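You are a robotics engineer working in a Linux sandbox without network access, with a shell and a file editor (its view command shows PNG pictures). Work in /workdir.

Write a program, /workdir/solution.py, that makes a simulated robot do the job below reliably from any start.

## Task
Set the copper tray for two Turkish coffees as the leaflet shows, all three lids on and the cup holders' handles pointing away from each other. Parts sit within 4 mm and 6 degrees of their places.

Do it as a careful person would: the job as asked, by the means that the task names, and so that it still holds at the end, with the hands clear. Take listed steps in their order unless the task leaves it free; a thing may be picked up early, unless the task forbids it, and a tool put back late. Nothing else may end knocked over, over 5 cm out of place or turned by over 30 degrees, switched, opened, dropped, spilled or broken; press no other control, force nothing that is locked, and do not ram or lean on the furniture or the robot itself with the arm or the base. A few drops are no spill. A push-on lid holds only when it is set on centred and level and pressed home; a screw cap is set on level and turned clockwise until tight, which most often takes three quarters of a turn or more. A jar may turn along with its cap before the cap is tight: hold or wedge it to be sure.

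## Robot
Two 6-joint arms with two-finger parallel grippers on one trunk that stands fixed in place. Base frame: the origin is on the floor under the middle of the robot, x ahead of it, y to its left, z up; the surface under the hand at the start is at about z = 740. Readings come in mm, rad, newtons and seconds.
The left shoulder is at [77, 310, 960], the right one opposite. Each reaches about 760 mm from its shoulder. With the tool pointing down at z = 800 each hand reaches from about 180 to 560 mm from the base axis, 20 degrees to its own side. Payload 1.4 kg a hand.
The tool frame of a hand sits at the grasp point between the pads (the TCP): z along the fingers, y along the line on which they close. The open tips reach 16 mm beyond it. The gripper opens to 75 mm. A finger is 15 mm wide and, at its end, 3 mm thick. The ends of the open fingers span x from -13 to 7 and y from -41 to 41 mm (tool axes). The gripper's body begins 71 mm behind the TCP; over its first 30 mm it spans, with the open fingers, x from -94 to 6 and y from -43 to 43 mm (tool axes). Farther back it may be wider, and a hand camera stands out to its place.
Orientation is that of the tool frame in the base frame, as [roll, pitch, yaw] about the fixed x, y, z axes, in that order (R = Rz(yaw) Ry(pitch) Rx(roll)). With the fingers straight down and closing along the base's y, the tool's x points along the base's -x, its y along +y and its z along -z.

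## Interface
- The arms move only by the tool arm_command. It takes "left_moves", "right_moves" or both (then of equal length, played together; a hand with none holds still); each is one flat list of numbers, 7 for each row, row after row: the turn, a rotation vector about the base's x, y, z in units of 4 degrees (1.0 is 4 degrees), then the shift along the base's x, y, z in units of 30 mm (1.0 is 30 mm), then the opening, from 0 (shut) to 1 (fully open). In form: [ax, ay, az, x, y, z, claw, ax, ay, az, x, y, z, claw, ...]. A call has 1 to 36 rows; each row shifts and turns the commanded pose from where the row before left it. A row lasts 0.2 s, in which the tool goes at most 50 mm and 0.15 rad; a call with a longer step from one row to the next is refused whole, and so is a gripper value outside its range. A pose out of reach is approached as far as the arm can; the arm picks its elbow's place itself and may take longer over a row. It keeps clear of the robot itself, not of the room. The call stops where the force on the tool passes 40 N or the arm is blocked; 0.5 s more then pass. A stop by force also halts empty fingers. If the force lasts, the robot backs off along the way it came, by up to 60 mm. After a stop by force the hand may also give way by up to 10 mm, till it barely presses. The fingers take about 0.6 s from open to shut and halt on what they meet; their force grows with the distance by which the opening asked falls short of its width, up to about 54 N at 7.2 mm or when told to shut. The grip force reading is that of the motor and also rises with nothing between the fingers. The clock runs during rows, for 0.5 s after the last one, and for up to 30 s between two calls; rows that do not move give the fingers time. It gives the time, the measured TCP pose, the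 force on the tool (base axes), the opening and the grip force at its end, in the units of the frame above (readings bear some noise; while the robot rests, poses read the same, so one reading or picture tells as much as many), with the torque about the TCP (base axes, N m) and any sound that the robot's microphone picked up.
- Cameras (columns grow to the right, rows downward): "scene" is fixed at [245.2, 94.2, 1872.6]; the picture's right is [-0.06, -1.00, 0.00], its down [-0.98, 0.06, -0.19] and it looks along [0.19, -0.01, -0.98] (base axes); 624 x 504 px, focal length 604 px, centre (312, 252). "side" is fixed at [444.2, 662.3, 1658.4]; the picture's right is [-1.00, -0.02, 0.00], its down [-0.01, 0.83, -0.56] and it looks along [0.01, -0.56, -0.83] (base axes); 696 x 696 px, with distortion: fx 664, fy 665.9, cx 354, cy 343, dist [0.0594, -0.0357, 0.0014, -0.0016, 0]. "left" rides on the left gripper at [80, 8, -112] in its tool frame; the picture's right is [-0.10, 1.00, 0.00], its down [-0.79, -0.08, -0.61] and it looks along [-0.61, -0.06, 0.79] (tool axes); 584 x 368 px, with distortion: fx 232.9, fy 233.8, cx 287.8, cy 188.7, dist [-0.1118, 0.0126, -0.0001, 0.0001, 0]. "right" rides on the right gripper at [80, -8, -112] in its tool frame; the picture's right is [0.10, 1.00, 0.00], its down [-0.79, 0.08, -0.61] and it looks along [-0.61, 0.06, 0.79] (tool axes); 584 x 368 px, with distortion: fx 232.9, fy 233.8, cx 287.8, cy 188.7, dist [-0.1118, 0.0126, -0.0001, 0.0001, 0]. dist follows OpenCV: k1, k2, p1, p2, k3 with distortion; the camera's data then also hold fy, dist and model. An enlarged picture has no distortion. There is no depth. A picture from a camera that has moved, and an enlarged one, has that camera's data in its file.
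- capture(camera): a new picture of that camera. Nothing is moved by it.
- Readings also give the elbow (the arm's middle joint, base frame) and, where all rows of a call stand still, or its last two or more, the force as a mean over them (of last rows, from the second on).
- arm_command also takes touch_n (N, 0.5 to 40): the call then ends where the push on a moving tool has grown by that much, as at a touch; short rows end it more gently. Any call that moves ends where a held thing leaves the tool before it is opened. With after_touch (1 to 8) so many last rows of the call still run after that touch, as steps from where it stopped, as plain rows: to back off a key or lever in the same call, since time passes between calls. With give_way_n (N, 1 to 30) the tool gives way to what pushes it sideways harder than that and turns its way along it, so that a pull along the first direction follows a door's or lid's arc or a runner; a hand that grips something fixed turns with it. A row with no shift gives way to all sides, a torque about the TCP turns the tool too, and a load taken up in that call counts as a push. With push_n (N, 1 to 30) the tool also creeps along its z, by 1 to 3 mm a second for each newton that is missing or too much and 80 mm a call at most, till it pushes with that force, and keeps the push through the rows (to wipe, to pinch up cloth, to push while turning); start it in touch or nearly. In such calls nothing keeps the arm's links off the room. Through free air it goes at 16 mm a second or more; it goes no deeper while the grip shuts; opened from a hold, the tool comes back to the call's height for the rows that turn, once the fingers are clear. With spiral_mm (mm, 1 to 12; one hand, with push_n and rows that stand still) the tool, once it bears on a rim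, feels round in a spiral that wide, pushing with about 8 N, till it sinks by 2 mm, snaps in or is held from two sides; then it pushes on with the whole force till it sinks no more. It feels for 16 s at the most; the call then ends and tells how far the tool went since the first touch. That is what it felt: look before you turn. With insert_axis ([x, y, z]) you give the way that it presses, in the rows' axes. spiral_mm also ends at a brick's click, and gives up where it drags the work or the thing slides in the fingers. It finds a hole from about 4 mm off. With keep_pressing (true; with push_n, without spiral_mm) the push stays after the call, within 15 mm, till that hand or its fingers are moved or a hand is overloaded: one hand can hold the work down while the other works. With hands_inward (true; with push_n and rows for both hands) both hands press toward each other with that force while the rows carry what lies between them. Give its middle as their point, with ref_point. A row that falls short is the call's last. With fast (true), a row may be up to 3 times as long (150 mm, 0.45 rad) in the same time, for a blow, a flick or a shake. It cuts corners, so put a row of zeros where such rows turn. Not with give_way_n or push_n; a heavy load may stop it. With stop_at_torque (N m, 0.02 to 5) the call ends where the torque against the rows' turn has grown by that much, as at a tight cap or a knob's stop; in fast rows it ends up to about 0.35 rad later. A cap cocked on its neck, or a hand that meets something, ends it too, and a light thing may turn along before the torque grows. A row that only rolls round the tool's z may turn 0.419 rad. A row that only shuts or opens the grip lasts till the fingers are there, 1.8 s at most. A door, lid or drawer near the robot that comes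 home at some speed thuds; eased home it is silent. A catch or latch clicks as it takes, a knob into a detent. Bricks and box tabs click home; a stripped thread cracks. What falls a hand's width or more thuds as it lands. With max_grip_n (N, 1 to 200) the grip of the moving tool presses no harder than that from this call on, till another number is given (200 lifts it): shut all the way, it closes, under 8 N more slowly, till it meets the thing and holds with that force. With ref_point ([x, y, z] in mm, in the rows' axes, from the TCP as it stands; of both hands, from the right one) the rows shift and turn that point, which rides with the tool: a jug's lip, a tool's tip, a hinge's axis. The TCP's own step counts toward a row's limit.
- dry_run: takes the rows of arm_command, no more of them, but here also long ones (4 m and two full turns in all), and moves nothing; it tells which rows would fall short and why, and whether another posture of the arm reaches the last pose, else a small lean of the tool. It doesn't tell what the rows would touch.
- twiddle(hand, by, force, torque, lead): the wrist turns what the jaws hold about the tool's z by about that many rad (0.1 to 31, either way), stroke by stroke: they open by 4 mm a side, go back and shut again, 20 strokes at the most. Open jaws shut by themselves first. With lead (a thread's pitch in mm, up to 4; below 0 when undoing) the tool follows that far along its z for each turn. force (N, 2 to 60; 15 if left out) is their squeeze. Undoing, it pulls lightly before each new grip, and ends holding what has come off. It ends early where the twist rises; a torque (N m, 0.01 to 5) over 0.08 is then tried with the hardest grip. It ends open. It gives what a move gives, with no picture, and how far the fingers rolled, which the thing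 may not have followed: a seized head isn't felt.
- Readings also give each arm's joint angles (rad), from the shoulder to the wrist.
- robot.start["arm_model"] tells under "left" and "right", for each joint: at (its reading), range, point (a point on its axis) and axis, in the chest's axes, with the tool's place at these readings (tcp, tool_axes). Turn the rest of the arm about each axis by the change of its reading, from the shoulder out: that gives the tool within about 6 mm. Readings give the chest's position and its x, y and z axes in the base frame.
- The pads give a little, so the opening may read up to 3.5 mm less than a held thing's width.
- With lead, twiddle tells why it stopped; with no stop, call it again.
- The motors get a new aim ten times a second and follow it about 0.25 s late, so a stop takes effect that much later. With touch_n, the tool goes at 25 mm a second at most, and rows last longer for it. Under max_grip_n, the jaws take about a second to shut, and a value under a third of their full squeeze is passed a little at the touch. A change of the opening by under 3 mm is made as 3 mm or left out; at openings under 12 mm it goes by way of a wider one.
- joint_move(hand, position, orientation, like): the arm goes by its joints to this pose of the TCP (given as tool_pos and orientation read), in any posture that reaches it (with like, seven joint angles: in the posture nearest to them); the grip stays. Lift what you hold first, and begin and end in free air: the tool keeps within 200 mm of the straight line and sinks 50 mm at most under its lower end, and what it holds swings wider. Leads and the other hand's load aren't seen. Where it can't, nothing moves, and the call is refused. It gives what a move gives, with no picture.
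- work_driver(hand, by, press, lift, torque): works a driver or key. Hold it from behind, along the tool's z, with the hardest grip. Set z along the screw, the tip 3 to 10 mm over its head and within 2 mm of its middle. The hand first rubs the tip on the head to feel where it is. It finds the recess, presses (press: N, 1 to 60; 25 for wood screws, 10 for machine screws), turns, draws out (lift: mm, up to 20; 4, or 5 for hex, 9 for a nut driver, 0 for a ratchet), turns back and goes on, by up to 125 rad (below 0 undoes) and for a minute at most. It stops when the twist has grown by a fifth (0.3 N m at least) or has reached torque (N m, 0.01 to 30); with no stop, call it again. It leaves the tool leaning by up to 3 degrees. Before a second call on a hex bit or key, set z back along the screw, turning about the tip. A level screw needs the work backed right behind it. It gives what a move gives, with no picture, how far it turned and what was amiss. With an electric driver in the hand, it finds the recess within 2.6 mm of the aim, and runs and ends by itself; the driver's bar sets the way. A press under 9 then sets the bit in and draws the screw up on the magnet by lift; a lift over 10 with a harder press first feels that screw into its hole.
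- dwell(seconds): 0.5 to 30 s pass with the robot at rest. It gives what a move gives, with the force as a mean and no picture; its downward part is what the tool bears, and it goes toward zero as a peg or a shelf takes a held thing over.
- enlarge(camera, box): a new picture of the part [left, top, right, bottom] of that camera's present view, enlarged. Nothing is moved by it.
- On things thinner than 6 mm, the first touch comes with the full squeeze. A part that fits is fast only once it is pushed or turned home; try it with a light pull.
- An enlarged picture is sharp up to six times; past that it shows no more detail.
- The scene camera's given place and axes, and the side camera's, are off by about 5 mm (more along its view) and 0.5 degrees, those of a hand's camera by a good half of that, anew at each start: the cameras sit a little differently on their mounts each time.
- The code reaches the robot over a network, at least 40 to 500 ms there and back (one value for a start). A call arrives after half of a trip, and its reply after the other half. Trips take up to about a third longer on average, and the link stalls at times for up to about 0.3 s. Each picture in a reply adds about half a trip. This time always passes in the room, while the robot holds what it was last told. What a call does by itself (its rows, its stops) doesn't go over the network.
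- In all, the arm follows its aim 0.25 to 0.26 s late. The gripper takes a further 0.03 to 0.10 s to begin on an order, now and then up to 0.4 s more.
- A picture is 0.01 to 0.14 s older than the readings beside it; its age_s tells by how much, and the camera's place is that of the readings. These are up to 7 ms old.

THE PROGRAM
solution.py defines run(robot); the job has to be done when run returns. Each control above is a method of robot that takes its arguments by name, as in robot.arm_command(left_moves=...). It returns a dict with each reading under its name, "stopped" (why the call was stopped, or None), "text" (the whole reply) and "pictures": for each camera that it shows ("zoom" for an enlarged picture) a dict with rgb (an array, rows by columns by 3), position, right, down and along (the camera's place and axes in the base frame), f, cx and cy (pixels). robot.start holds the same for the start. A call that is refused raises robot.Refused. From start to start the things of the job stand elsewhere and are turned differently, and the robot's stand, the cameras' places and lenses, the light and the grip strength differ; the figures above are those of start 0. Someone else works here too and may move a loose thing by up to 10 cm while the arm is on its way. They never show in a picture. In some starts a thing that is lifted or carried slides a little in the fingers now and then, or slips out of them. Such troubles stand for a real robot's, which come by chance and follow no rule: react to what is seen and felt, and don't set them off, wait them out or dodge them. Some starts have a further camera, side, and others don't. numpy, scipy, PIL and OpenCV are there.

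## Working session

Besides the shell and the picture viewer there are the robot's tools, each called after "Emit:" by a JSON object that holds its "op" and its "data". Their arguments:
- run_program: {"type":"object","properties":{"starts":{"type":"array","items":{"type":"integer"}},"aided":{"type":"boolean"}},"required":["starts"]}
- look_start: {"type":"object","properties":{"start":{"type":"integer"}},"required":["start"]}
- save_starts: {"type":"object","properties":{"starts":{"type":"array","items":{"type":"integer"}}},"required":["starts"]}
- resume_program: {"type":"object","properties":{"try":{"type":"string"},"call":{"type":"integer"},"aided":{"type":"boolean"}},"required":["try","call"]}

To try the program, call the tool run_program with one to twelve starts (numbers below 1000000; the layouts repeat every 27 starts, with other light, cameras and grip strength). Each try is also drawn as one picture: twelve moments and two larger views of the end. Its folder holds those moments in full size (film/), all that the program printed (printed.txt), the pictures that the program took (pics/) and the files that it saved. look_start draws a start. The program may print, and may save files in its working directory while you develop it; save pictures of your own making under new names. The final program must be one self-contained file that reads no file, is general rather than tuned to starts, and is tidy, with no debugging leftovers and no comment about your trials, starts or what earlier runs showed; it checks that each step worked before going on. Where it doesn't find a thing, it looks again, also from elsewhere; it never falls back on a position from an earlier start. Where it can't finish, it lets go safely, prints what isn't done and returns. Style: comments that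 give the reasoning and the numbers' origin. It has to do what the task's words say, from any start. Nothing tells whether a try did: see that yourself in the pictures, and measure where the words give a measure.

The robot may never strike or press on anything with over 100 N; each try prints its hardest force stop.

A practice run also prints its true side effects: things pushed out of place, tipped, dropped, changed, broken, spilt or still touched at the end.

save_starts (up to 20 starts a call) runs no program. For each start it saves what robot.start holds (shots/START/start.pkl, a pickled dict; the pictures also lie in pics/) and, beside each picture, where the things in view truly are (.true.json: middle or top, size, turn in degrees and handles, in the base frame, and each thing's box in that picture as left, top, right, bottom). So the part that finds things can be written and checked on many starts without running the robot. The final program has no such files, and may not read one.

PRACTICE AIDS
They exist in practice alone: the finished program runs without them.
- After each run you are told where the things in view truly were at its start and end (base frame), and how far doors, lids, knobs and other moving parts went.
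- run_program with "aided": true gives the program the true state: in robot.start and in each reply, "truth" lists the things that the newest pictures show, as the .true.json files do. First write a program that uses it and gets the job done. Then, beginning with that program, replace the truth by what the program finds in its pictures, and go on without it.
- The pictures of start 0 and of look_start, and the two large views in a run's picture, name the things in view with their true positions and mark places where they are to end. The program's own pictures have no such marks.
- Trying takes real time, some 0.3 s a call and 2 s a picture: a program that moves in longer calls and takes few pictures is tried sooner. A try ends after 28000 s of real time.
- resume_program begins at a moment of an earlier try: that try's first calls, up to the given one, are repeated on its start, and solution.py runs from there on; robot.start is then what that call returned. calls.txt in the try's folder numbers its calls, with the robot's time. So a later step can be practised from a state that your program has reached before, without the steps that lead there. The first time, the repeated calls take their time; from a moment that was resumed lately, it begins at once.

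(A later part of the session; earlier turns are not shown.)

```bash
cd /workdir; for s in 2 3 5 7; do echo "== $s"; grep -E '^(PUT|SCENE|Trouble|SURVEY|   recheck)' runs/025_start$s/log.txt | cut -c1-150 | sed 's/tilt 0.0 //; s/ yaw 0.0//' ; grep '^CHOOSE' runs/025_start$s/log.txt | awk '{printf "%s ", $3}'; echo; done
```

```text
== 2
SURVEY c23 t67 tray [467.9 103.9 740. ] -173 saucer[413, -191, 755] 0.91/0.92 T1; cup[523, -185, 771] 0.91/0.91; saucer[461, 317, 756] 0.69/0.64; cup[
PUT c70 bowl ok [ 1.3 -0.9  0. ] score 0.74
Trouble: the bowl lid cannot be set down as it is held
PUT c113 bowl lid relay [ 0.8  0.9 -0. ] score 0.76
   recheck bowl:0.69/108/0.8
SURVEY c135 t231 tray [467.9 104.  740. ] -173 saucer[413, -191, 756] 0.90/0.91; cup[523, -185, 771] 0.92/0.91; saucer[461, 317, 756] 0.69/0.64; cup[5
PUT c164 bowl lid ok [-0.  -0.2 -0. ] score 0.83
PUT c197 glass ok [ 0.2  0.7 -0. ] score 0.67
PUT c238 glass ok [ 1.1  0.7 -0. ] score 0.71
PUT c328 saucer REJECT [8.4 5.9 2.2] tilt 6.2 score 0.68
PUT c371 saucer ok [ 2.5 -2.   0. ] score 0.60
SCENE saucer [-1.8  0.6] 0.6948014639503717 0.48408623594934497
PUT c470 saucer ok [-0.4  2.8  0. ] score 0.50
SCENE saucer [ 0.8 -0.9] 0.6780966902881648 0.504695651798938
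PUT c519 holder ok [ 1.3  0.3 -0. ] score 0.76 yaw 0.5
PUT c585 holder REJECT [0.6 0.1 3.2] tilt 1.7 score 0.57 yaw -0.1
PUT c633 holder ok [ 0.7 -0.1  0. ] score 0.65 yaw -0.9
PUT c670 cup ok [-2.   0.7 -0. ] score 0.71
PUT c711 cup ok [ 0.6 -1.4 -0. ] score 0.73
PUT c742 cup lid REJECT [-0.7  1.6  0.7] tilt 9.7 score 0.84
PUT c818 cup lid ok [ 0.6 -3.3  0. ] score 0.76
PUT c856 cup lid ok [-1.   0.1 -0. ] score 0.70
   recheck bowl:0.59/61/0.6 bowl lid:0.77/111/0.3 glass:0.59/155/1.0 glass:0.60/155/1.1 saucer:0.63/92/1.9 saucer:0.68/104/1.0 holder:0.69/113/1.0 hol
SURVEY c880 t1456 tray [468.9 105.5 740. ] -174 saucer[376, 134, 751] 0.68/0.67; cup[372, 129, 787] 0.65/0.51 T4; saucer[554, 153, 751] 0.63/0.61; cup
PUT c909 cup lid relay [-1.5 -3.4 -3.3] tilt 0.8 score 0.73
PUT c946 cup REJECT [-0.6  0.2 -2.5] tilt 0.5 score 0.83
PUT c979 cup ok [-0.2  0.5 -0. ] score 0.84
PUT c1056 cup lid REJECT [-0.4  0.4  0.3] tilt 6.7 score 0.85
PUT c1094 cup lid REJECT [ 0.1  0.3 -0.3] tilt 7.1 score 0.81
PUT c1131 cup lid ok [-0.4 -0.3 -0. ] score 0.77
PUT c1171 cup lid REJECT [-0.   0.5 -2.5] tilt 0.5 score 0.88
PUT c1200 cup lid ok [ 0.6  0.7 -0. ] score 0.87
t67 t79 t138 t154 t232 t278 t333 t401 t544 t628 t790 t856 t965 t1049 t1106 t1179 t1236 t1358 t1457 t1505 t1574 t1632 t1755 t1816 t1875 t1944 
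== 3
SURVEY c23 t66 tray [521.4  66.  740. ] -90 saucer[396, -188, 754] 0.83/0.80 T16; cup[525, 306, 771] 0.85/0.81; cup[519, -197, 771] 0.84/0.80; cup lid
PUT c76 bowl ok [ 1.7 -1.8  0. ] score 0.71
PUT c119 bowl lid ok [2.  0.8 0. ] score 0.75
PUT c149 glass ok [ 0.8 -0.1  0. ] score 0.62
PUT c189 glass ok [1.2 0.5 0. ] score 0.70
PUT c233 saucer ok [ 3.9 -2.8  0. ] score 0.63
SCENE saucer [1. 2.] 0.5426039741974104 0.7158010894508124
PUT c317 saucer ok [3.7 1.3 0. ] score 0.66
SCENE saucer [0.5 1.5] 0.5731640020514549 0.6960835655502781
PUT c363 holder ok [-0.4  0.   0. ] score 0.60 yaw -0.4
PUT c430 holder REJECT [0.9 0.3 3.6] tilt 0.6 score 0.62 yaw -2.7
PUT c500 holder REJECT [-0.1  1.8  3.4] tilt 0.6 score 0.63 yaw -1.9
PUT c583 holder REJECT [-0.1  0.9  3.2] tilt 0.4 score 0.63 yaw 0.5
PUT c660 holder REJECT [-0.4 -0.2  4.1] tilt 0.9 score 0.62 yaw -2.5
Trouble: the right arm was stopped: stopped in row 6 (right hand): the held thing left the tool; the commanded pose is now the measured one
Trouble: the right arm was stopped: out of reach
   recheck bowl:0.67/73/2.3 bowl lid:0.77/113/0.9 glass:0.64/156/1.2 glass:0.64/157/0.1 saucer:0.58/121/1.5 saucer:0.62/132/0.9 holder:0.69/184/0.8
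SURVEY c756 t1406 tray [521.1  67.1 740. ] -90 saucer[483, -22, 751] 0.28/0.31; cup[525, 306, 771] 0.00/0.00; cup[519, -197, 771] 0.00/0.00; cup lid[5
Trouble: no holder is found
   recheck bowl:0.72/75/2.4 bowl lid:0.78/113/0.9 glass:0.64/156/1.1 glass:0.63/157/0.3 saucer:0.60/128/1.4 saucer:0.62/132/1.0 holder:0.69/184/0.7
SURVEY c828 t1727 tray [521.1  67.3 740. ] -90 saucer[483, -22, 751] 0.44/0.47; cup[525, 306, 771] 0.00/0.00; cup[519, -197, 771] 0.74/0.66; cup lid[5
Trouble: no holder is found
   recheck bowl:0.71/74/2.5 bowl lid:0.77/113/0.9 glass:0.64/156/1.2 glass:0.64/157/0.2 saucer:0.60/128/1.5 saucer:0.62/132/1.0 holder:0.68/184/0.7
t66 t79 t148 t164 t215 t267 t337 t418 t551 t618 t735 t841 t967 t1089 
== 5
SURVEY c25 t67 tray [474.   19.9 740. ] 21 saucer[402, -206, 758] 0.86/0.84 T22; glass[509, -316, 784] 0.75/0.70; cup[554, -175, 771] 0.86/0.88; cup l
PUT c77 bowl ok [ 1.2 -0.5  0. ] score 0.64
PUT c116 bowl lid REJECT [ 0.   0.2 -0.9] tilt 3.5 score 0.69
PUT c157 bowl lid ok [ 0.1 -0.  -0. ] score 0.76
PUT c207 glass ok [ 0.9 -0.1  0. ] score 0.58
PUT c270 glass ok [ 0.5 -0.2  0. ] score 0.58
Trouble: the saucer does not go down into its place
PUT c357 saucer relay [1.1 6.5 0. ] score 0.65
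   recheck bowl:0.78/16/0.8 bowl lid:0.82/90/0.4 glass:0.59/104/1.9 glass:0.70/154/0.8
SURVEY c379 t607 tray [474.6  20.4 740. ] 21 saucer[305, -133, 748] 0.84/0.80; glass[379, 45, 780] 0.59/0.55; cup[554, -175, 771] 0.86/0.88; cup lid[5
PUT c445 saucer REJECT [11.4  6.7  3.5] tilt 6.1 score 0.73
Trouble: the saucer does not go down into its place
PUT c538 saucer relay [ 2.5 -1.9 -0. ] score 0.74
   recheck bowl:0.80/16/0.8 bowl lid:0.82/90/0.4 glass:0.58/104/1.8 glass:0.70/154/0.8
SURVEY c561 t880 tray [475.   20.5 740. ] 21 saucer[463, -262, 756] 0.86/0.83; glass[379, 45, 780] 0.58/0.54; cup[554, -175, 771] 0.86/0.88; cup lid[5
PUT c640 saucer ok [ 2.2 -1.7  0. ] score 0.57
SCENE saucer [ 0.4 -0.7] 0.6999800814820271 0.8311233003751637
PUT c684 saucer ok [ 1.7 -2.3  0. ] score 0.52
SCENE saucer [ 1.2 -0.7] 0.7582627099559154 0.8769088348140212
PUT c743 holder REJECT [ 1.  -1.5  2.6] tilt 5.9 score 0.63 yaw 1.9
PUT c780 holder ok [-0.5  0.8 -0. ] score 0.68 yaw -0.3
PUT c817 holder ok [1.1 0.5 0. ] score 0.77 yaw 0.8
PUT c846 cup ok [-0.7  0.2  0. ] score 0.82
PUT c885 cup ok [-1.8  1.4 -0. ] score 0.67
PUT c916 cup lid REJECT [ 0.2  0.3 -3.9] tilt 0.5 score 0.85
PUT c946 cup lid REJECT [-0.1 -0.5 -3.7] tilt 0.6 score 0.80
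PUT c977 cup lid REJECT [-0.6 -0.5 -3. ] tilt 0.6 score 0.78
PUT c1011 cup lid REJECT [-0.  -0.5 -3.2] tilt 0.6 score 0.79
PUT c1043 cup lid ok [-0.2  1.6 -0. ] score 0.76
PUT c1126 cup lid REJECT [ 0.2  0.2 -0.4] tilt 6.8 score 0.79
PUT c1221 cup lid REJECT [0.4 2.5 1. ] tilt 10.1 score 0.78
t67 t78 t147 t163 t210 t272 t351 t449 t607 t710 t881 t1000 t1076 t1162 t1213 t1279 t1332 t1398 t1454 t1508 t1556 t1613 t1665 t1808 t1959 
== 7
SURVEY c23 t61 tray [488.8 -32.3 740. ] 93 saucer[435, -311, 756] 0.94/0.94; cup[546, -275, 771] 0.90/0.89; bowl lid[630, -262, 776] 0.83/0.71; cup li
PUT c74 bowl ok [ 0.1 -1.6  0. ] score 0.70
PUT c121 bowl lid ok [0.1 2.6 0. ] score 0.77
PUT c161 glass ok [ 1.5  1.3 -0. ] score 0.70
PUT c205 glass ok [0.3 0.1 0. ] score 0.63
PUT c246 saucer ok [ 1.9 -1.2  0. ] score 0.67
SCENE saucer [-1.1 -1. ] 0.6885831901184793 0.7350890162510635
PUT c278 saucer ok [ 3.2 -0.2  0. ] score 0.63
SCENE saucer [-1.3 -1.1] 0.672141473546429 0.6297144708679321
PUT c321 holder ok [-0.5 -0.3  0. ] score 0.72 yaw 0.2
PUT c351 holder ok [ 0.4 -1.2  0. ] score 0.74 yaw 0.3
PUT c383 cup REJECT [-0.7 -0.5 -2.6] tilt 1.3 score 0.74
PUT c429 cup REJECT [-1.3 -0.7 -2.5] tilt 1.7 score 0.76
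PUT c462 cup ok [ 1.3  0.  -0. ] score 0.63
PUT c497 cup REJECT [-0.4 -1.  -2.5] tilt 0.9 score 0.77
PUT c543 cup ok [-0.5  0.  -0. ] score 0.79
PUT c601 cup lid REJECT [ 1.9 -0.3 -3.3] tilt 0.7 score 0.79
PUT c636 cup lid REJECT [-1.7  0.7  0.2] tilt 8.9 score 0.80
PUT c665 cup lid REJECT [-2.8 -0.1  0.3] tilt 10.9 score 0.82
PUT c724 cup lid REJECT [-0.8 -0.1  0.2] tilt 7.8 score 0.81
   recheck bowl:0.57/51/1.2 bowl lid:0.87/104/1.1 glass:0.54/105/0.9 glass:0.64/154/0.9 saucer:0.80/100/1.8 saucer:0.63/104/1.6 holder:0.62/102/0.6 ho
SURVEY c823 t1261 tray [487.7 -30.4 740. ] 93 saucer[531, -118, 751] 0.80/0.81; bowl lid[453, -33, 811] 0.37/0.00; cup lid[555, 282, 770] 0.00/0.00; c
PUT c857 cup lid relay [-0.1 -0.1 -0. ] score 0.77
Trouble: the cup or a thing near it is not where it was
   recheck bowl:0.57/48/1.1 bowl lid:0.87/104/1.3 glass:0.53/105/1.0 glass:0.64/154/0.8 saucer:0.72/124/1.7 saucer:0.64/105/1.6 holder:0.52/176/0.7 ho
SURVEY c960 t1532 tray [488.  -31.5 740. ] 93 saucer[532, -119, 751] 0.72/0.80; bowl lid[453, -34, 811] 0.35/0.00; cup lid[555, 282, 770] 0.00/0.00; c
Trouble: the cup or a thing near it is not where it was
   recheck bowl:0.60/48/1.1 bowl lid:0.86/104/1.3 glass:0.54/104/1.0 glass:0.64/154/0.7 saucer:0.73/125/1.7 saucer:0.63/105/1.5 holder:0.53/176/0.7 ho
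SURVEY c1060 t1752 tray [487.9 -30.7 740. ] 93 saucer[532, -118, 751] 0.73/0.81; bowl lid[453, -33, 811] 0.14/0.00; cup lid[555, 282, 770] 0.00/0.00; 
Trouble: the cup or a thing near it is not where it was
   recheck bowl:0.57/48/1.0 bowl lid:0.86/104/1.3 glass:0.54/105/1.0 glass:0.64/154/0.9 saucer:0.72/125/1.7 saucer:0.63/105/1.6 holder:0.52/176/0.7 ho
SURVEY c1161 t1960 tray [488.3 -30.8 740. ] 94 saucer[532, -118, 751] 0.58/0.47; bowl lid[454, -33, 811] 0.00/0.00; cup lid[555, 282, 770] 0.39/0.00; 
   recheck bowl:0.56/48/1.2 bowl lid:0.86/104/1.4 glass:0.54/105/0.9 glass:0.65/154/0.8 saucer:0.72/124/1.7 saucer:0.63/105/1.6 holder:0.52/176/0.7 ho
t61 t72 t129 t145 t192 t256 t324 t392 t443 t507 t552 t600 t660 t704 t758 t819 t894 t944 t985 t1262 t1311 t1532 t1752 t1960 
```

```bash
cd /workdir; ls; wc -l parts/*; ls dev runs | head -80
```

```text
dev
kin0.py
parts
parts_bak1
pics
runs
shots
show.py
solution.py
start0
tr.py
   98 parts/p0_head.py
  296 parts/p1_shapes.py
  270 parts/p2_vision.py
   58 parts/p3_kin.py
  273 parts/p4_table.py
  178 parts/p5_arm.py
  219 parts/p6_plan.py
  470 parts/p7_job.py
 1862 total
dev:
__pycache__
build.py
core.py
exp1.py
exp2.py
exp3.py
hooks.py
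kin.pkl
lib0.py
mk.sh
mont.py
plot.py
quick.py
rect.py
refine.py
sh.py
t1.py
t10.py
t11.py
t12.py
t13.py
t14.py
t15.py
t2.py
t3.py
t4.py
t5.py
t6.py
t7.py
t8.py
t9.py
x0.pkl

runs:
003_start9
004_start2
005_start2
006_start0
006_start1
006_start3
006_start9
007_start10
007_start16
007_start22
007_start29
007_start34
007_start45
008_start2
008_start29
009_start2
010_start2
011_start2
011_start29
012_start2
013_start2
014_start2
015_start2
016_start2
017_start2
018_start2
019_start2
020_start2
021_start2
022_start2
022_start3
023_start2
024_start2
025_start2
025_start3
025_start5
025_start7
```

```bash
cd /workdir; cat parts/p0_head.py parts/p1_shapes.py parts/p2_vision.py
```

```text
"""Sets the copper tray for two Turkish coffees, in the order of the leaflet.

Every part is a body of revolution with gold rims or a gold knob, so it is found by
laying the edges of its known shape onto the pictures.  The scene camera gives a map
of the table.  The hand's camera then sees the part, the fingers and the seat in one
picture, which takes the arm's own errors out of each grasp and each setting down.
Lengths are in mm, angles in rad unless a name or a comment says degrees.
"""
import math
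from functools import cached_property

import cv2
import numpy as np
from scipy.linalg import block_diag
from scipy.spatial.transform import Rotation

TABLE = 740.0            # height of the table top, from the robot's data sheet
BOARD = 8.0              # thickness of the two boards that the parts wait on
UP = np.array([0.0, 0.0, 1.0])


# ------------------------------------------------------------------ small geometry

def unit(v):
    v = np.asarray(v, float)
    return v / np.maximum(np.linalg.norm(v, axis=-1, keepdims=True), 1e-12)


def turn(vector):
    """Rotation matrix of a rotation vector."""
    return cv2.Rodrigues(np.asarray(vector, float))[0]


def turn_of(matrix):
    """Rotation vector of a rotation matrix."""
    return Rotation.from_matrix(matrix).as_rotvec()


def about_z(angle):
    c, s = math.cos(angle), math.sin(angle)
    return np.array([[c, -s, 0.0], [s, c, 0.0], [0.0, 0.0, 1.0]])


def swing(a, b):
    """The least rotation that takes the unit vector a to b."""
    axis = np.cross(a, b)
    sine = np.linalg.norm(axis)
    if sine < 1e-9:
        axis = np.cross(a, [1.0, 0.0, 0.0] if abs(a[0]) < 0.9 else [0.0, 1.0, 0.0])
    return turn(unit(axis) * math.atan2(sine, np.dot(a, b)))


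def degrees_between(a, b):
    return math.degrees(math.acos(np.clip(np.dot(a, b), -1.0, 1.0)))


def wrap(angle):
    return (angle + math.pi) % (2 * math.pi) - math.pi


def direction(azimuth, from_up):
    s = math.sin(from_up)
    return np.array([s * math.cos(azimuth), s * math.sin(azimuth), math.cos(from_up)])


class Pose:
    """A frame: origin p and axes R (as columns)."""

    def __init__(self, p=(0.0, 0.0, 0.0), R=np.eye(3)):
        self.p, self.R = np.array(p, float), np.array(R, float)

    def __mul__(self, other):
        return Pose(self.p + self.R @ other.p, self.R @ other.R)

    def inverse(self):
        return Pose(-self.R.T @ self.p, self.R.T)

    def out(self, points):
        """Points of this frame, in the outer frame."""
        return np.asarray(points, float) @ self.R.T + self.p

    def into(self, points):
        """Points of the outer frame, in this frame."""
        return (np.asarray(points, float) - self.p) @ self.R

    def shifted(self, shift):
        return Pose(self.p + shift, self.R)

    def turned(self, R, pivot):
        return Pose(pivot + R @ (self.p - pivot), R @ self.R)

    @property
    def axis(self):
        return self.R[:, 2]

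    @property
    def yaw(self):
        return math.atan2(self.R[1, 0], self.R[0, 0])


# ------------------------------------------------------------------ the parts' shapes
# All sizes were measured in enlarged pictures.  A part's frame has its origin in the
# middle of its foot and z along its axis; a holder's handle lies along +x.

PLAIN, WIRE, GOLD_EDGE = 0, 1, 2     # an edge of any colour, a gold tube, a knob's outline


def circle(radius, z, step, middle=(0.0, 0.0)):
    """Points, tangents and outward normals round a level circle."""
    n = max(10, int(2 * math.pi * radius / step))
    a = (np.arange(n) + 0.5) * 2 * math.pi / n
    out = np.c_[np.cos(a), np.sin(a), np.zeros(n)]
    return out * radius + [*middle, z], np.c_[-out[:, 1], out[:, 0], np.zeros(n)], out


def along_line(corners, step):
    """Evenly spaced points and tangents along a polygon line."""
    corners = np.asarray(corners, float)
    s = np.r_[0, np.cumsum(np.linalg.norm(np.diff(corners, axis=0), axis=1))]
    n = max(1, int(round(s[-1] / step)))
    at = (np.arange(n) + 0.5) * s[-1] / n
    k = np.searchsorted(s, at) - 1
    tangents = unit(corners[k + 1] - corners[k])
    return corners[k] + tangents * (at - s[k])[:, None], tangents


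def edge_rows(points, tangents, normals, kind, width):
    """Edge samples as rows: point, tangent, outward normal, kind, half width."""
    n = len(points)
    return np.c_[points, tangents, normals, np.full(n, kind), np.full(n, width)]


class Shape:
    """A body of revolution.

    outline: (r, z) from the middle of the foot outward and up;  hollow: (r, z) of the
    inside, from the rim down;  wires: (r, z, tube radius) of gold rings;  creases:
    (r, z) of other circles that show;  knob: height from which the outline is gold.
    """

    def __init__(self, name, outline, hollow=(), wires=(), creases=(), knob=None,
                 handle=None, clear=False):
        self.name, self.wires, self.creases = name, wires, creases
        self.knob, self.handle, self.clear = knob, handle, clear
        self.outline = np.array(outline, float)
        self.radius = max([self.outline[:, 0].max()] + [r + t for r, _, t in wires])
        self.height = max([self.outline[:, 1].max()] + [z + t for _, z, t in wires])
        self.foot = self.outline[1, 0]
        self.middle = np.array([0.0, 0.0, self.height / 2])
        self.bound = math.hypot(self.radius, self.height / 2)
        # Signed distance to the material over (r, z), in cells of a quarter mm.
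        cut = np.array(list(outline) + list(hollow), float)
        solid = np.zeros((4 * 200, 4 * 120), np.uint8)
        cv2.fillPoly(solid, [np.round((cut + [0, 60]) * 4).astype(np.int32)], 1)
        for r, z, t in wires:
            cv2.circle(solid, (round(r * 4), round((z + 60) * 4)), round(t * 4), 1, -1)
        self.field = (cv2.distanceTransform(1 - solid, cv2.DIST_L2, 5)
                      - cv2.distanceTransform(solid, cv2.DIST_L2, 5)) / 4
        # It can rest on each long side of its convex hull: the tilts of its axis then.
        hull = cv2.convexHull(np.float32(np.vstack([self.outline, self.outline * [-1, 1]])))[:, 0]
        sides = np.roll(hull, -1, axis=0) - hull
        self.rests = [math.atan2(abs(dz), dr) for (dr, dz), corner in zip(sides, hull)
                      if dz >= 0 and 0 < np.dot(self.middle[1:] - corner, [dr, dz]) < dr * dr + dz * dz]

    def drop(self, R):
        """How far the lowest point lies under the origin when the part has the axes R."""
        return float(np.max(self.outline @ [math.hypot(R[0, 2], R[1, 2]), -R[2, 2]]))

    def resting(self, xy, height, azimuth=0.0, tilt=0.0):
        """The pose with the middle over xy, the lowest point at that height, and the axis
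        tilted toward the azimuth."""
        R = about_z(azimuth) @ turn([0, tilt, 0])
        return Pose([*(np.asarray(xy)[:2] - (R @ self.middle)[:2]), height + self.drop(R)], R)

    def hull_points(self):
        """Points all round the outside, for the test of what a held part would touch."""
        return np.vstack([circle(r, z, 12.0)[0] for r, z in along_line(self.outline, 10.0)[0]]
                         + [circle(*self.outline[self.outline[:, 0].argmax()], 8.0)[0], circle(self.foot, 0, 8.0)[0]]
                         + ([self.handle] if self.handle else []))

    def distance(self, points, with_handle=True):
        """Distance of points (own frame) from the body, negative inside it."""
        r = np.hypot(points[..., 0], points[..., 1])
        rows = np.clip((points[..., 2] + 60) * 4 + 0.5, 0, 799).astype(np.intp)
        d = self.field[rows, np.minimum(r * 4 + 0.5, 479).astype(np.intp)]
        if self.handle and with_handle:          # the handle counts as a disc, 19 mm across
            disc = np.maximum(np.hypot(points[..., 0] - 35.5, points[..., 2] - 31.5) - 7.5, 0)
            d = np.minimum(d, np.hypot(disc, points[..., 1]) - HANDLE_TUBE)
        return d

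    def hides(self, points, eye):
        """Which of the points (own frame) the body hides from the eye."""
        hidden = np.zeros(len(points), bool)
        rays = unit(eye - points)
        nearest = np.sum((self.middle - points) * rays, axis=1)
        miss = np.linalg.norm(points + rays * nearest[:, None] - self.middle, axis=1)
        near = (miss < self.bound) & (nearest > -self.bound)
        if near.any() and not self.clear:
            s = nearest[near, None] + np.arange(-self.bound, self.bound, 1.0)
            d = self.distance(points[near, None] + rays[near, None] * s[..., None], with_handle=False)
            hidden[near] = ((d < -0.6) & (s > 1.0)).any(axis=1)
        return hidden

    def edges(self, eye, step, with_handle=True):
        """The edges as seen from the eye (own frame), hidden ones included."""
        rows = [edge_rows(*circle(r, z, step), WIRE, t) for r, z, t in self.wires]
        rows += [edge_rows(*circle(r, z, step), PLAIN, 0) for r, z in self.creases]
        if self.handle is not None and with_handle:
            points, tangents = along_line(self.handle, step / 2)
            rows.append(edge_rows(points, tangents, 0 * points, WIRE, HANDLE_TUBE))
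        line = self.outline
        runs = unit(np.diff(line, axis=0))
        normals = np.c_[runs[:, 1], -runs[:, 0]]
        far, azimuth = max(math.hypot(eye[0], eye[1]), 1e-6), math.atan2(eye[1], eye[0])
        for k, (nr, nz) in enumerate(normals):
            gold = self.knob is not None and line[k, 1] >= self.knob
            kind, spacing = (GOLD_EDGE, step / 2.5) if gold else (PLAIN, step)
            # A cone shows its outline along the two lines where the rays graze it.
            if abs(nr) > 1e-3 and np.linalg.norm(line[k + 1] - line[k]) > 0.4 * spacing:
                r, z = along_line(line[k:k + 2], spacing)[0].T
                cosine = (r - nz * (eye[2] - z) / nr) / far
                seen = np.abs(cosine) < 1
                off = np.arccos(cosine[seen])
                a = azimuth + np.r_[off, -off]
                out = np.c_[np.cos(a), np.sin(a), 0 * a]
                r, z = np.tile(r[seen], 2)[:, None], np.tile(z[seen], 2)[:, None]
                rows.append(edge_rows(out * r + UP * z, out * runs[k, 0] + UP * runs[k, 1],
                                      out * nr + UP * nz, kind, 0))
            # A convex corner shows where only one of its two faces looks at the eye.
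            if k and runs[k - 1, 0] * runs[k, 1] - runs[k - 1, 1] * runs[k, 0] > 0:
                points, tangents, out = circle(*line[k], spacing)
                below, above = out * normals[k - 1, 0] + UP * normals[k - 1, 1], out * nr + UP * nz
                a = np.sum(below * (eye - points), axis=1)[:, None]
                b = np.sum(above * (eye - points), axis=1)[:, None]
                seen = (a * b < 0)[:, 0]
                rows.append(edge_rows(points[seen], tangents[seen],
                                      unit(below * np.abs(b) + above * np.abs(a))[seen], kind, 0))
        return np.vstack(rows)


HANDLE_TUBE = 2.0
HANDLE = [(x, 0, z) for x, z in [(27.8, 38.0), (37.4, 39.1), (40.3, 38.1), (42.7, 35.2),
                                 (43.1, 29.4), (40.9, 25.5), (37.9, 24.4), (26.8, 23.7)]]


def with_knob(dome, top):
    """A lid's outline: both domes carry the same knob, 19.5 mm high on its neck."""
    return dome + [(2.5, top - 19.5), (2.5, top - 15.7), (5.6, top - 13.2), (5.75, top - 6.6), (0, top)]


SAUCER = Shape('saucer', [(0, 0), (25, 0), (24.5, 4.5), (44.4, 13)],
               hollow=[(44.4, 14.5), (19, 7.7), (18, 3.5), (0, 3.5)],
               wires=[(44.6, 14.5, 1.0)], creases=[(18.95, 7.7)])
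HOLDER = Shape('holder', [(0, 0), (16.6, 0), (16.9, 3.5), (7.5, 10), (7, 13.5), (24.3, 22.5), (25.7, 41)],
               hollow=[(24.2, 41), (22, 22.5), (14, 17), (0, 17)],
               wires=[(26.0, 41.85, 1.0), (24.05, 23.0, 0.6)], creases=[(16.85, 3.55)], handle=HANDLE)
CUP = Shape('cup', [(0, 0), (12.9, 0), (18, 5.7), (20.6, 11.5), (22.3, 19.5), (23.9, 34), (25.1, 44)],
            hollow=[(22.6, 44), (20, 21), (11, 4), (0, 4)], wires=[(24.3, 44.5, 1.0)])
GLASS = Shape('glass', [(0, 0), (18.6, 0), (22.7, 71)], hollow=[(20.5, 71), (17, 7), (0, 7)],
              wires=[(21.8, 72.0, 1.0), (22.2, 60.4, 0.5)], clear=True)
BOWL = Shape('bowl', [(0, 0), (21.6, 0), (22, 2.5), (6.8, 8.4), (7, 16.4), (27.7, 26.9), (29.4, 43)],
             hollow=[(27, 43), (25, 28), (0, 28)], wires=[(28.85, 43.8, 1.0)])
CUP_LID = Shape('cup lid', with_knob([(0, 0), (22.4, 0), (22.4, 4), (25.4, 4), (25.8, 5.3), (24.2, 12.9),
                                      (21.8, 15.3), (11, 21)], 45), knob=25)
BOWL_LID = Shape('bowl lid', with_knob([(0, 0), (26.8, 0), (26.8, 4), (30.1, 4), (30.5, 5.2), (28.7, 16.2),
                                        (27.2, 19.3), (16.9, 27.1)], 56), knob=36)


class TrayShape:
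    """The tray: x along its length, +y toward the glasses, origin on the table."""

    name, clear = 'tray', True
    half, corner, height, floor = np.array([150.0, 102.0]), 34.5, 14.0, 3.5
    middle = np.array([0.0, 0.0, 5.0])
    bound = 175.0
    # Middle and radius of the raised gold rings that take the feet.
    rings = {'bowl': (0.0, 35.5, 25.15),
             'glass-': (-82.0, 57.5, 22.15), 'glass+': (82.0, 57.5, 22.15),
             'saucer-': (-88.0, -38.5, 28.15), 'saucer+': (88.0, -38.5, 28.15)}
    ring_z, ring_tube = 5.0, 1.5

    def edges(self, eye, step, with_handle=True):
        rows = [edge_rows(*circle(r, self.ring_z, step, (x, y)), WIRE, self.ring_tube)
                for x, y, r in self.rings.values()]
        # The rolled rim is a tube of 2 mm radius; only its outer side is a sure edge.
        line = []
        for k, signs in enumerate([(1, 1), (-1, 1), (-1, -1), (1, -1), (1, 1)]):
            for a in (k + np.linspace(0, 1, 7)[:1 if k == 4 else 7]) * math.pi / 2:
                xy = signs * (self.half - self.corner) + (self.corner - 2) * np.array([math.cos(a), math.sin(a)])
                line.append([*xy, self.height - 2])
        points, tangents = along_line(line, 3 * step)
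        outward = np.cross(tangents, UP)
        free = np.sum(outward * unit(eye - points), axis=1) < 0.15       # no wall shows below it
        return np.vstack(rows + [edge_rows(points, tangents, outward, PLAIN, 2.0)[free]])

    def hides(self, points, eye):
        return np.zeros(len(points), bool)

    def distance(self, points):
        """Distance from the floor, or from the rim, which is 8 mm wide with its slope."""
        d = np.abs(points[..., :2]) - (self.half - self.corner)
        outside = np.linalg.norm(np.maximum(d, 0), axis=-1) + np.minimum(d.max(axis=-1), 0) - self.corner
        floor = np.where(outside < 0, points[..., 2] - self.floor, np.inf)
        return np.minimum(floor, np.hypot(np.maximum(np.abs(outside + 4) - 4, 0),
                                          np.maximum(points[..., 2] - self.height, 0)))


TRAY = TrayShape()


class HandShape:
    """The gripper in its tool frame, as its own and the other hand's camera show it.  A finger
    is a wedge: straight at x = 7, with a flat pad 12.5 mm wide at the tip."""
< truncated lines 314-392 >
... :3] + 0.3 * rows[:, 6:9] + unit(eye - rows[:, :3]) * rows[:, 10:11] / 2
            rows = rows[~screen.hides(lifted, eye)]
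        return rows


# ------------------------------------------------------------------ pictures and fitting

def channels(rgb):
    """Brightness, two hues and goldness.  They are logarithms, so that shade and a
    colour cast shift them evenly and leave the steps at edges as they are."""
    r, g, b = cv2.split(np.log(rgb.astype(np.float32) + 12))
    gold = g - b - 0.5 * np.abs(r - g - 0.2)      # gold has r - g near 0.2, copper near 0.55
    return cv2.merge([(r + g + b) / 3, 1.5 * (r - g), 1.5 * (g - b), gold])


class View:
    """A picture with its camera; the pose's axes are right, down and along."""

    def __init__(self, picture, pose=None):
        axes = np.array([picture['right'], picture['down'], picture['along']]).T
        self.pose = pose or Pose(picture['position'], Rotation.from_matrix(axes).as_matrix())
        self.f = np.array([picture['f'], picture.get('fy', picture['f'])])
        self.centre = np.array([picture['cx'], picture['cy']])
        self.dist = picture.get('dist')
        self.rgb = picture['rgb']
        self.size = np.array(self.rgb.shape[1::-1])
        self.pyramid = [self.rgb]

    @cached_property
    def data(self):
        return cv2.GaussianBlur(channels(self.rgb), (0, 0), 0.7)

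    def project(self, points):
        """Pixel coordinates (from the picture's corner) and depths of points."""
        q = self.pose.into(np.atleast_2d(points))
        depth = np.maximum(q[:, 2], 1e-3)
        xy = np.clip(q[:, :2] / depth[:, None], -3, 3)
        if self.dist is not None:
            k1, k2, p1, p2, k3 = self.dist
            x, y = xy.T
            r2 = x * x + y * y
            k = 1 + r2 * (k1 + r2 * (k2 + r2 * k3))
            xy = np.c_[x * k + 2 * p1 * x * y + p2 * (r2 + 2 * x * x),
                       y * k + p1 * (r2 + 2 * y * y) + 2 * p2 * x * y]
        return xy * self.f + self.centre, depth

    def shows(self, points, border=0.0):
        uv, depth = self.project(points)
        return (depth > 20) & np.all((uv > border) & (uv < self.size - border), axis=1)

    def sample(self, image, uv):
        uv = (uv - 0.5).astype(np.float32)
        return cv2.remap(image, uv[..., 0], uv[..., 1], cv2.INTER_LINEAR, borderMode=cv2.BORDER_REPLICATE)

    def across(self, rows):
        """For edge samples: pixels, the picture's normals there, and pixels per mm."""
        uv = self.project(rows[:, :3])[0]
        side = unit(np.cross(rows[:, 3:6], rows[:, :3] - self.pose.p))
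        side *= np.where(np.sum(side * rows[:, 6:9], axis=1) < 0, -1, 1)[:, None]
        run = unit(self.project(rows[:, :3] + 0.1 * rows[:, 3:6])[0] - uv)
        normal = np.c_[run[:, 1], -run[:, 0]]
        scale = np.sum((self.project(rows[:, :3] + 0.1 * side)[0] - uv) * normal, axis=1) / 0.1
        return uv, normal * np.sign(scale)[:, None], np.maximum(np.abs(scale), 1e-3), side

    def measure(self, rows, reach):
        """Looks across each edge sample, reach mm to either side.  Gives the direction of
        the look, the offsets (mm) and strengths (0 to 1) of the best three edges found,
        and the size of a pixel."""
        uv, normal, scale, side = self.across(rows)
        kind, width = rows[:, 9], rows[:, 10] * scale
        half = int(2 * (reach * np.median(scale) + width.max()) + 8)
        t = np.arange(-half, half + 1) * 0.5
        uv = uv + normal * (width * (kind == PLAIN))[:, None]
        line = uv[:, None] + normal[:, None] * t[:, None]
        run = 1.5 * np.c_[-normal[:, 1], normal[:, 0]][:, None]
        data = sum(self.sample(self.data, line + k * run) for k in (-1, 0, 1)) / 3
        slope = np.zeros_like(data)
        slope[:, 2:-2] = data[:, 4:] - data[:, :-4]
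        plain = np.linalg.norm(slope[..., :3], axis=2)
        gold = np.ascontiguousarray(slope[..., 3])
        # A wire is a rise of goldness and a fall, its own width apart.
        column, row = np.meshgrid(np.arange(len(t)) + 0.5, np.arange(len(rows)) + 0.5)
        apart = 2 * np.hypot(width, 1.0)[:, None] - 0.3
        rise = np.maximum(self.sample(gold, np.dstack([column - apart, row])), 0)
        fall = np.maximum(-self.sample(gold, np.dstack([column + apart, row])), 0)
        response = np.where(kind[:, None] == WIRE, np.sqrt(rise * fall),
                            np.where(kind[:, None] == PLAIN, plain, np.maximum(-gold, 0)))
        left, mid, right = response[:, :-2], response[:, 1:-1], response[:, 2:]
        offset = (t[1:-1] + 0.25 * (right - left) / np.maximum(2 * mid - left - right, 1e-6)) / scale[:, None]
        peak = (mid > left) & (mid >= right) & (np.abs(offset) < reach)
        strength = np.where(peak, mid * mid / (mid * mid + 0.08 ** 2), 0)    # grain stays under 0.04
        best = np.argsort(-strength * (1 - 0.4 * np.minimum(np.abs(offset) / reach, 1)), axis=1)[:, :3]
        return (side, np.take_along_axis(np.where(peak, offset, 0), best, 1),
                np.take_along_axis(strength, best, 1), 1 / scale)

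    def ray_to(self, uv, height):
        """Where the ray through a pixel (of a picture without distortion) is at that height."""
        ray = self.pose.R @ [*((uv - self.centre) / self.f), 1.0]
        return self.pose.p + ray * (height - self.pose.p[2]) / min(ray[2], -0.05)

    def facing(self, point, half, scale, along=None):
        """What a camera in the same place would show that looks straight at the point (or along
        the given way), half mm to each side of it at scale pixels per mm."""
        along = unit(point - self.pose.p) if along is None else along
        right = unit(np.cross(self.pose.R[:, 1], along))
        down = np.cross(along, right)
        n = int(half * scale)
        x, y = np.meshgrid(*[(np.arange(2 * n) + 0.5 - n) / scale] * 2)
        points = point + x.reshape(-1, 1) * right + y.reshape(-1, 1) * down
        off_x, off_y, distance = np.array([right, down, along]) @ (point - self.pose.p)
        halvings = int(np.clip(math.log2(self.f[0] / distance / scale) + 0.3, 0, 3))
        while len(self.pyramid) <= halvings:
            self.pyramid.append(cv2.resize(self.pyramid[-1], None, fx=0.5, fy=0.5, interpolation=cv2.INTER_AREA))
        uv = self.project(points)[0].reshape(2 * n, 2 * n, 2) / 2 ** halvings
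        return View(dict(position=self.pose.p, right=right, down=down, along=along, f=distance * scale,
                         cx=n - off_x * scale, cy=n - off_y * scale, rgb=self.sample(self.pyramid[halvings], uv)))


def enlarged(robot, camera, view, point, half):
    """A new picture that shows half mm above and below the point, enlarged six times at most."""
    (uv,), (depth,) = view.project(point)
    size = view.size * np.clip(2 * half * view.f[0] / depth / view.size[1], 1 / 6, 0.9)
    corner = np.clip(uv - size / 2, 0, view.size - size)
    box = [int(round(edge)) for edge in (*corner, *(corner + size))]
    return View(robot.enlarge(camera=camera, box=box)['pictures']['zoom'], view.pose)


def stitched(tiles):
    """One picture from enlarged parts of a camera's view."""
    f = tiles[0]['f']
    boxes = [np.array([-t['cx'], -t['cy'], t['rgb'].shape[1] - t['cx'], t['rgb'].shape[0] - t['cy']]) * f / t['f']
             for t in tiles]
    corner = np.min(boxes, axis=0)[:2]
    width, height = np.round(np.max(boxes, axis=0)[2:] - corner).astype(int)
    rgb = np.zeros((height, width, 3), np.uint8)
    for tile, box in zip(tiles, boxes):
        k = f / tile['f']
        rgb = cv2.warpAffine(tile['rgb'], np.c_[k * np.eye(2), box[:2] - corner + (k - 1) / 2], (width, height),
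                             rgb, cv2.INTER_NEAREST, cv2.BORDER_TRANSPARENT)
    return dict(tiles[0], rgb=rgb, cx=-corner[0], cy=-corner[1])


def spread_of(level, up, tilt, yaw):
    """A covariance from mm level and up and from degrees of tilt and of yaw."""
    return np.diag(np.r_[level, level, up, np.radians([tilt, tilt, yaw])] ** 2)


class Freedom:
    """Things or views that may move as one in a fit, and how far that is likely: the
    covariance of their shift and of their turn about the pivot."""

    def __init__(self, members, pivot, covariance):
        self.members, self.pivot = members, np.array(pivot, float)
        self.covariance = self.left_over = covariance        # before the fit and after it
        self.moved = np.zeros(6)

    def apply(self, twist):
        R = turn(twist[3:])
        for member in self.members:
            member.pose = member.pose.turned(R, self.pivot).shifted(twist[:3])
        self.pivot = self.pivot + twist[:3]
        self.moved += twist


def loose(thing, level=10.0, up=10.0, tilt=15.0, yaw=15.0):
    return Freedom([thing], thing.middle, spread_of(level, up, tilt, yaw))


def fit(views, things, freedoms, reaches, screens=(), step=3.0, with_handle=True):
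    """Moves the freedoms till the things' edges lie on those of the pictures.  Each round
    looks less far.  Sets each thing's score: the share of its edges that were found."""
    screens = list(screens)
    prior = block_diag(*[np.linalg.inv(f.covariance) for f in freedoms])
    for reach in reaches:
        parts = []
        for index, thing in enumerate(things):
            rows = thing.edges(views[0].pose.p, step, screens, with_handle)
            for view in views:                      # the sharpest view comes first
                shown = view.shows(rows[:, :3], 5) if len(rows) else np.zeros(0, bool)
                seen, rows = rows[shown], rows[~shown]
                if len(seen) == 0:
                    continue
                side, offset, strength, pixel = view.measure(seen, reach)
                jacobian = np.hstack([((thing in f.members) - (view in f.members))
                                      * np.c_[side, np.cross(seen[:, :3] - f.pivot, side)] for f in freedoms])
                parts.append((jacobian, offset, strength, pixel, seen[:, 9], np.full(len(seen), index)))
        for thing in things:
            thing.score = thing.gold = thing.seen = 0
        if not parts:
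            return
        jacobian, offset, strength, pixel, kind, owner = map(np.concatenate, zip(*parts))
        # An edge is good to half a pixel; the shapes to 0.15 mm at wires, 0.4 mm elsewhere.
        noise = np.hypot(0.5 * pixel, np.where(kind == PLAIN, 0.4, 0.15))
        moved = np.concatenate([f.moved for f in freedoms])
        twist = np.zeros(len(prior))
        for share in (0.6, 0.45, 0.3, 0.2, 0.12):
            sigma = np.hypot(share * reach, noise)[:, None]
            miss = offset - (jacobian @ twist)[:, None]
            weight = strength * np.exp(-0.5 * (miss / sigma) ** 2)
            weight /= weight.sum(axis=1, keepdims=True) + 0.15
            # Neighbouring samples share their errors: about six of them count as one.
            weight /= 6 * (noise[:, None] ** 2 + 0.25 * (sigma ** 2 - noise[:, None] ** 2))
            normal = jacobian.T @ (jacobian * weight.sum(axis=1)[:, None]) + prior
            twist = np.linalg.solve(normal, jacobian.T @ (weight * offset).sum(axis=1) - prior @ moved)
        for k, freedom in enumerate(freedoms):
            freedom.apply(twist[6 * k:6 * k + 6])
    miss = offset - (jacobian @ twist)[:, None]
    found = (strength * np.exp(-0.125 * (miss / noise[:, None]) ** 2)).max(axis=1)
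    for index, thing in enumerate(things):
        own, gold = owner == index, (owner == index) & (kind != PLAIN)
        thing.seen = int(own.sum())
        thing.score = float(found[own].sum() / (own.sum() + 3))
        thing.gold = float(found[gold].sum() / (gold.sum() + 1))
    left_over = np.linalg.inv(normal)
    for k, freedom in enumerate(freedoms):
        freedom.left_over = left_over[6 * k:6 * k + 6, 6 * k:6 * k + 6]


class Finder:
    """Finds where in a view a set of edges fits, by adding up shifted maps of edges in
    each direction.  It is meant for views with about one pixel per mm."""

    def __init__(self, view):
        self.view, self.maps = view, {}

    def map(self, kind, sector):
        if (kind, sector) not in self.maps:
            data = self.view.data
            n = np.array([math.cos(sector * math.pi / 8), math.sin(sector * math.pi / 8)])

            def at(image, shift):
                return cv2.warpAffine(image, np.c_[np.eye(2), -shift], image.shape[1::-1],
                                      borderMode=cv2.BORDER_REPLICATE)
            gold, run = np.ascontiguousarray(data[..., 3]), np.array([-n[1], n[0]])
            if kind == WIRE:
                value = gold - np.maximum(at(gold, 2.5 * n), at(gold, -2.5 * n))
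                value -= 0.7 * np.maximum(gold - np.maximum(at(gold, 2.5 * run), at(gold, -2.5 * run)), 0)
            elif kind == GOLD_EDGE:
                value = 0.7 * (at(gold, -1.2 * n) - at(gold, 1.2 * n) - np.abs(at(gold, run) - at(gold, -run)))
            else:
                value = (np.linalg.norm((at(data, n) - at(data, -n))[..., :3], axis=2)
                         - np.linalg.norm((at(data, run) - at(data, -run))[..., :3], axis=2))
            value = np.maximum(value, 0) ** 2
            value = cv2.dilate(value / (value + 0.08 ** 2), np.ones((3, 3), np.uint8))
            value = cv2.GaussianBlur(value, (0, 0), 0.9)
            # Where edges are everywhere, as in print, one more of them tells little.
            self.maps[kind, sector] = value - 0.7 * cv2.blur(value, (21, 21))
        return self.maps[kind, sector]

    def scores(self, rows, border, roll=0.0):
        """How well the edges fit when the picture's middle is moved to each pixel that is at
        least border away from its sides; they may be rolled about that middle."""
        uv, normal, scale, _ = self.view.across(rows)
        kinds = rows[:, 9].astype(int)
        uv = uv + normal * (rows[:, 10] * scale * (kinds == PLAIN))[:, None] - self.view.size / 2
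        corners = np.round(uv @ about_z(roll)[:2, :2].T).astype(int) + border
        angles = np.arctan2(normal[:, 1], normal[:, 0]) + roll
        sectors = np.round(angles * 8 / math.pi).astype(int) % np.where(kinds == GOLD_EDGE, 16, 8)
        inside = np.all((corners >= 0) & (corners <= 2 * border), axis=1)
        w, h = self.view.size - 2 * border
        total = np.zeros((h, w), np.float32)
        for (x, y), kind, sector in zip(corners[inside].tolist(), kinds[inside].tolist(), sectors[inside].tolist()):
            total += self.map(kind, sector)[y:y + h, x:x + w]
        return total / (inside.sum() + 4)

    def best(self, rows, border, count=1, roll=0.0):
        """The best places for the edges: their scores, and their shifts in pixels."""
        scores, found = self.scores(rows, border, roll), []
        for _ in range(count):
            _, value, _, (x, y) = cv2.minMaxLoc(scores)
            found.append((value, np.array([x, y]) + border - self.view.size / 2))
            cv2.circle(scores, (x, y), 12, -1.0, -1)
        return found
```

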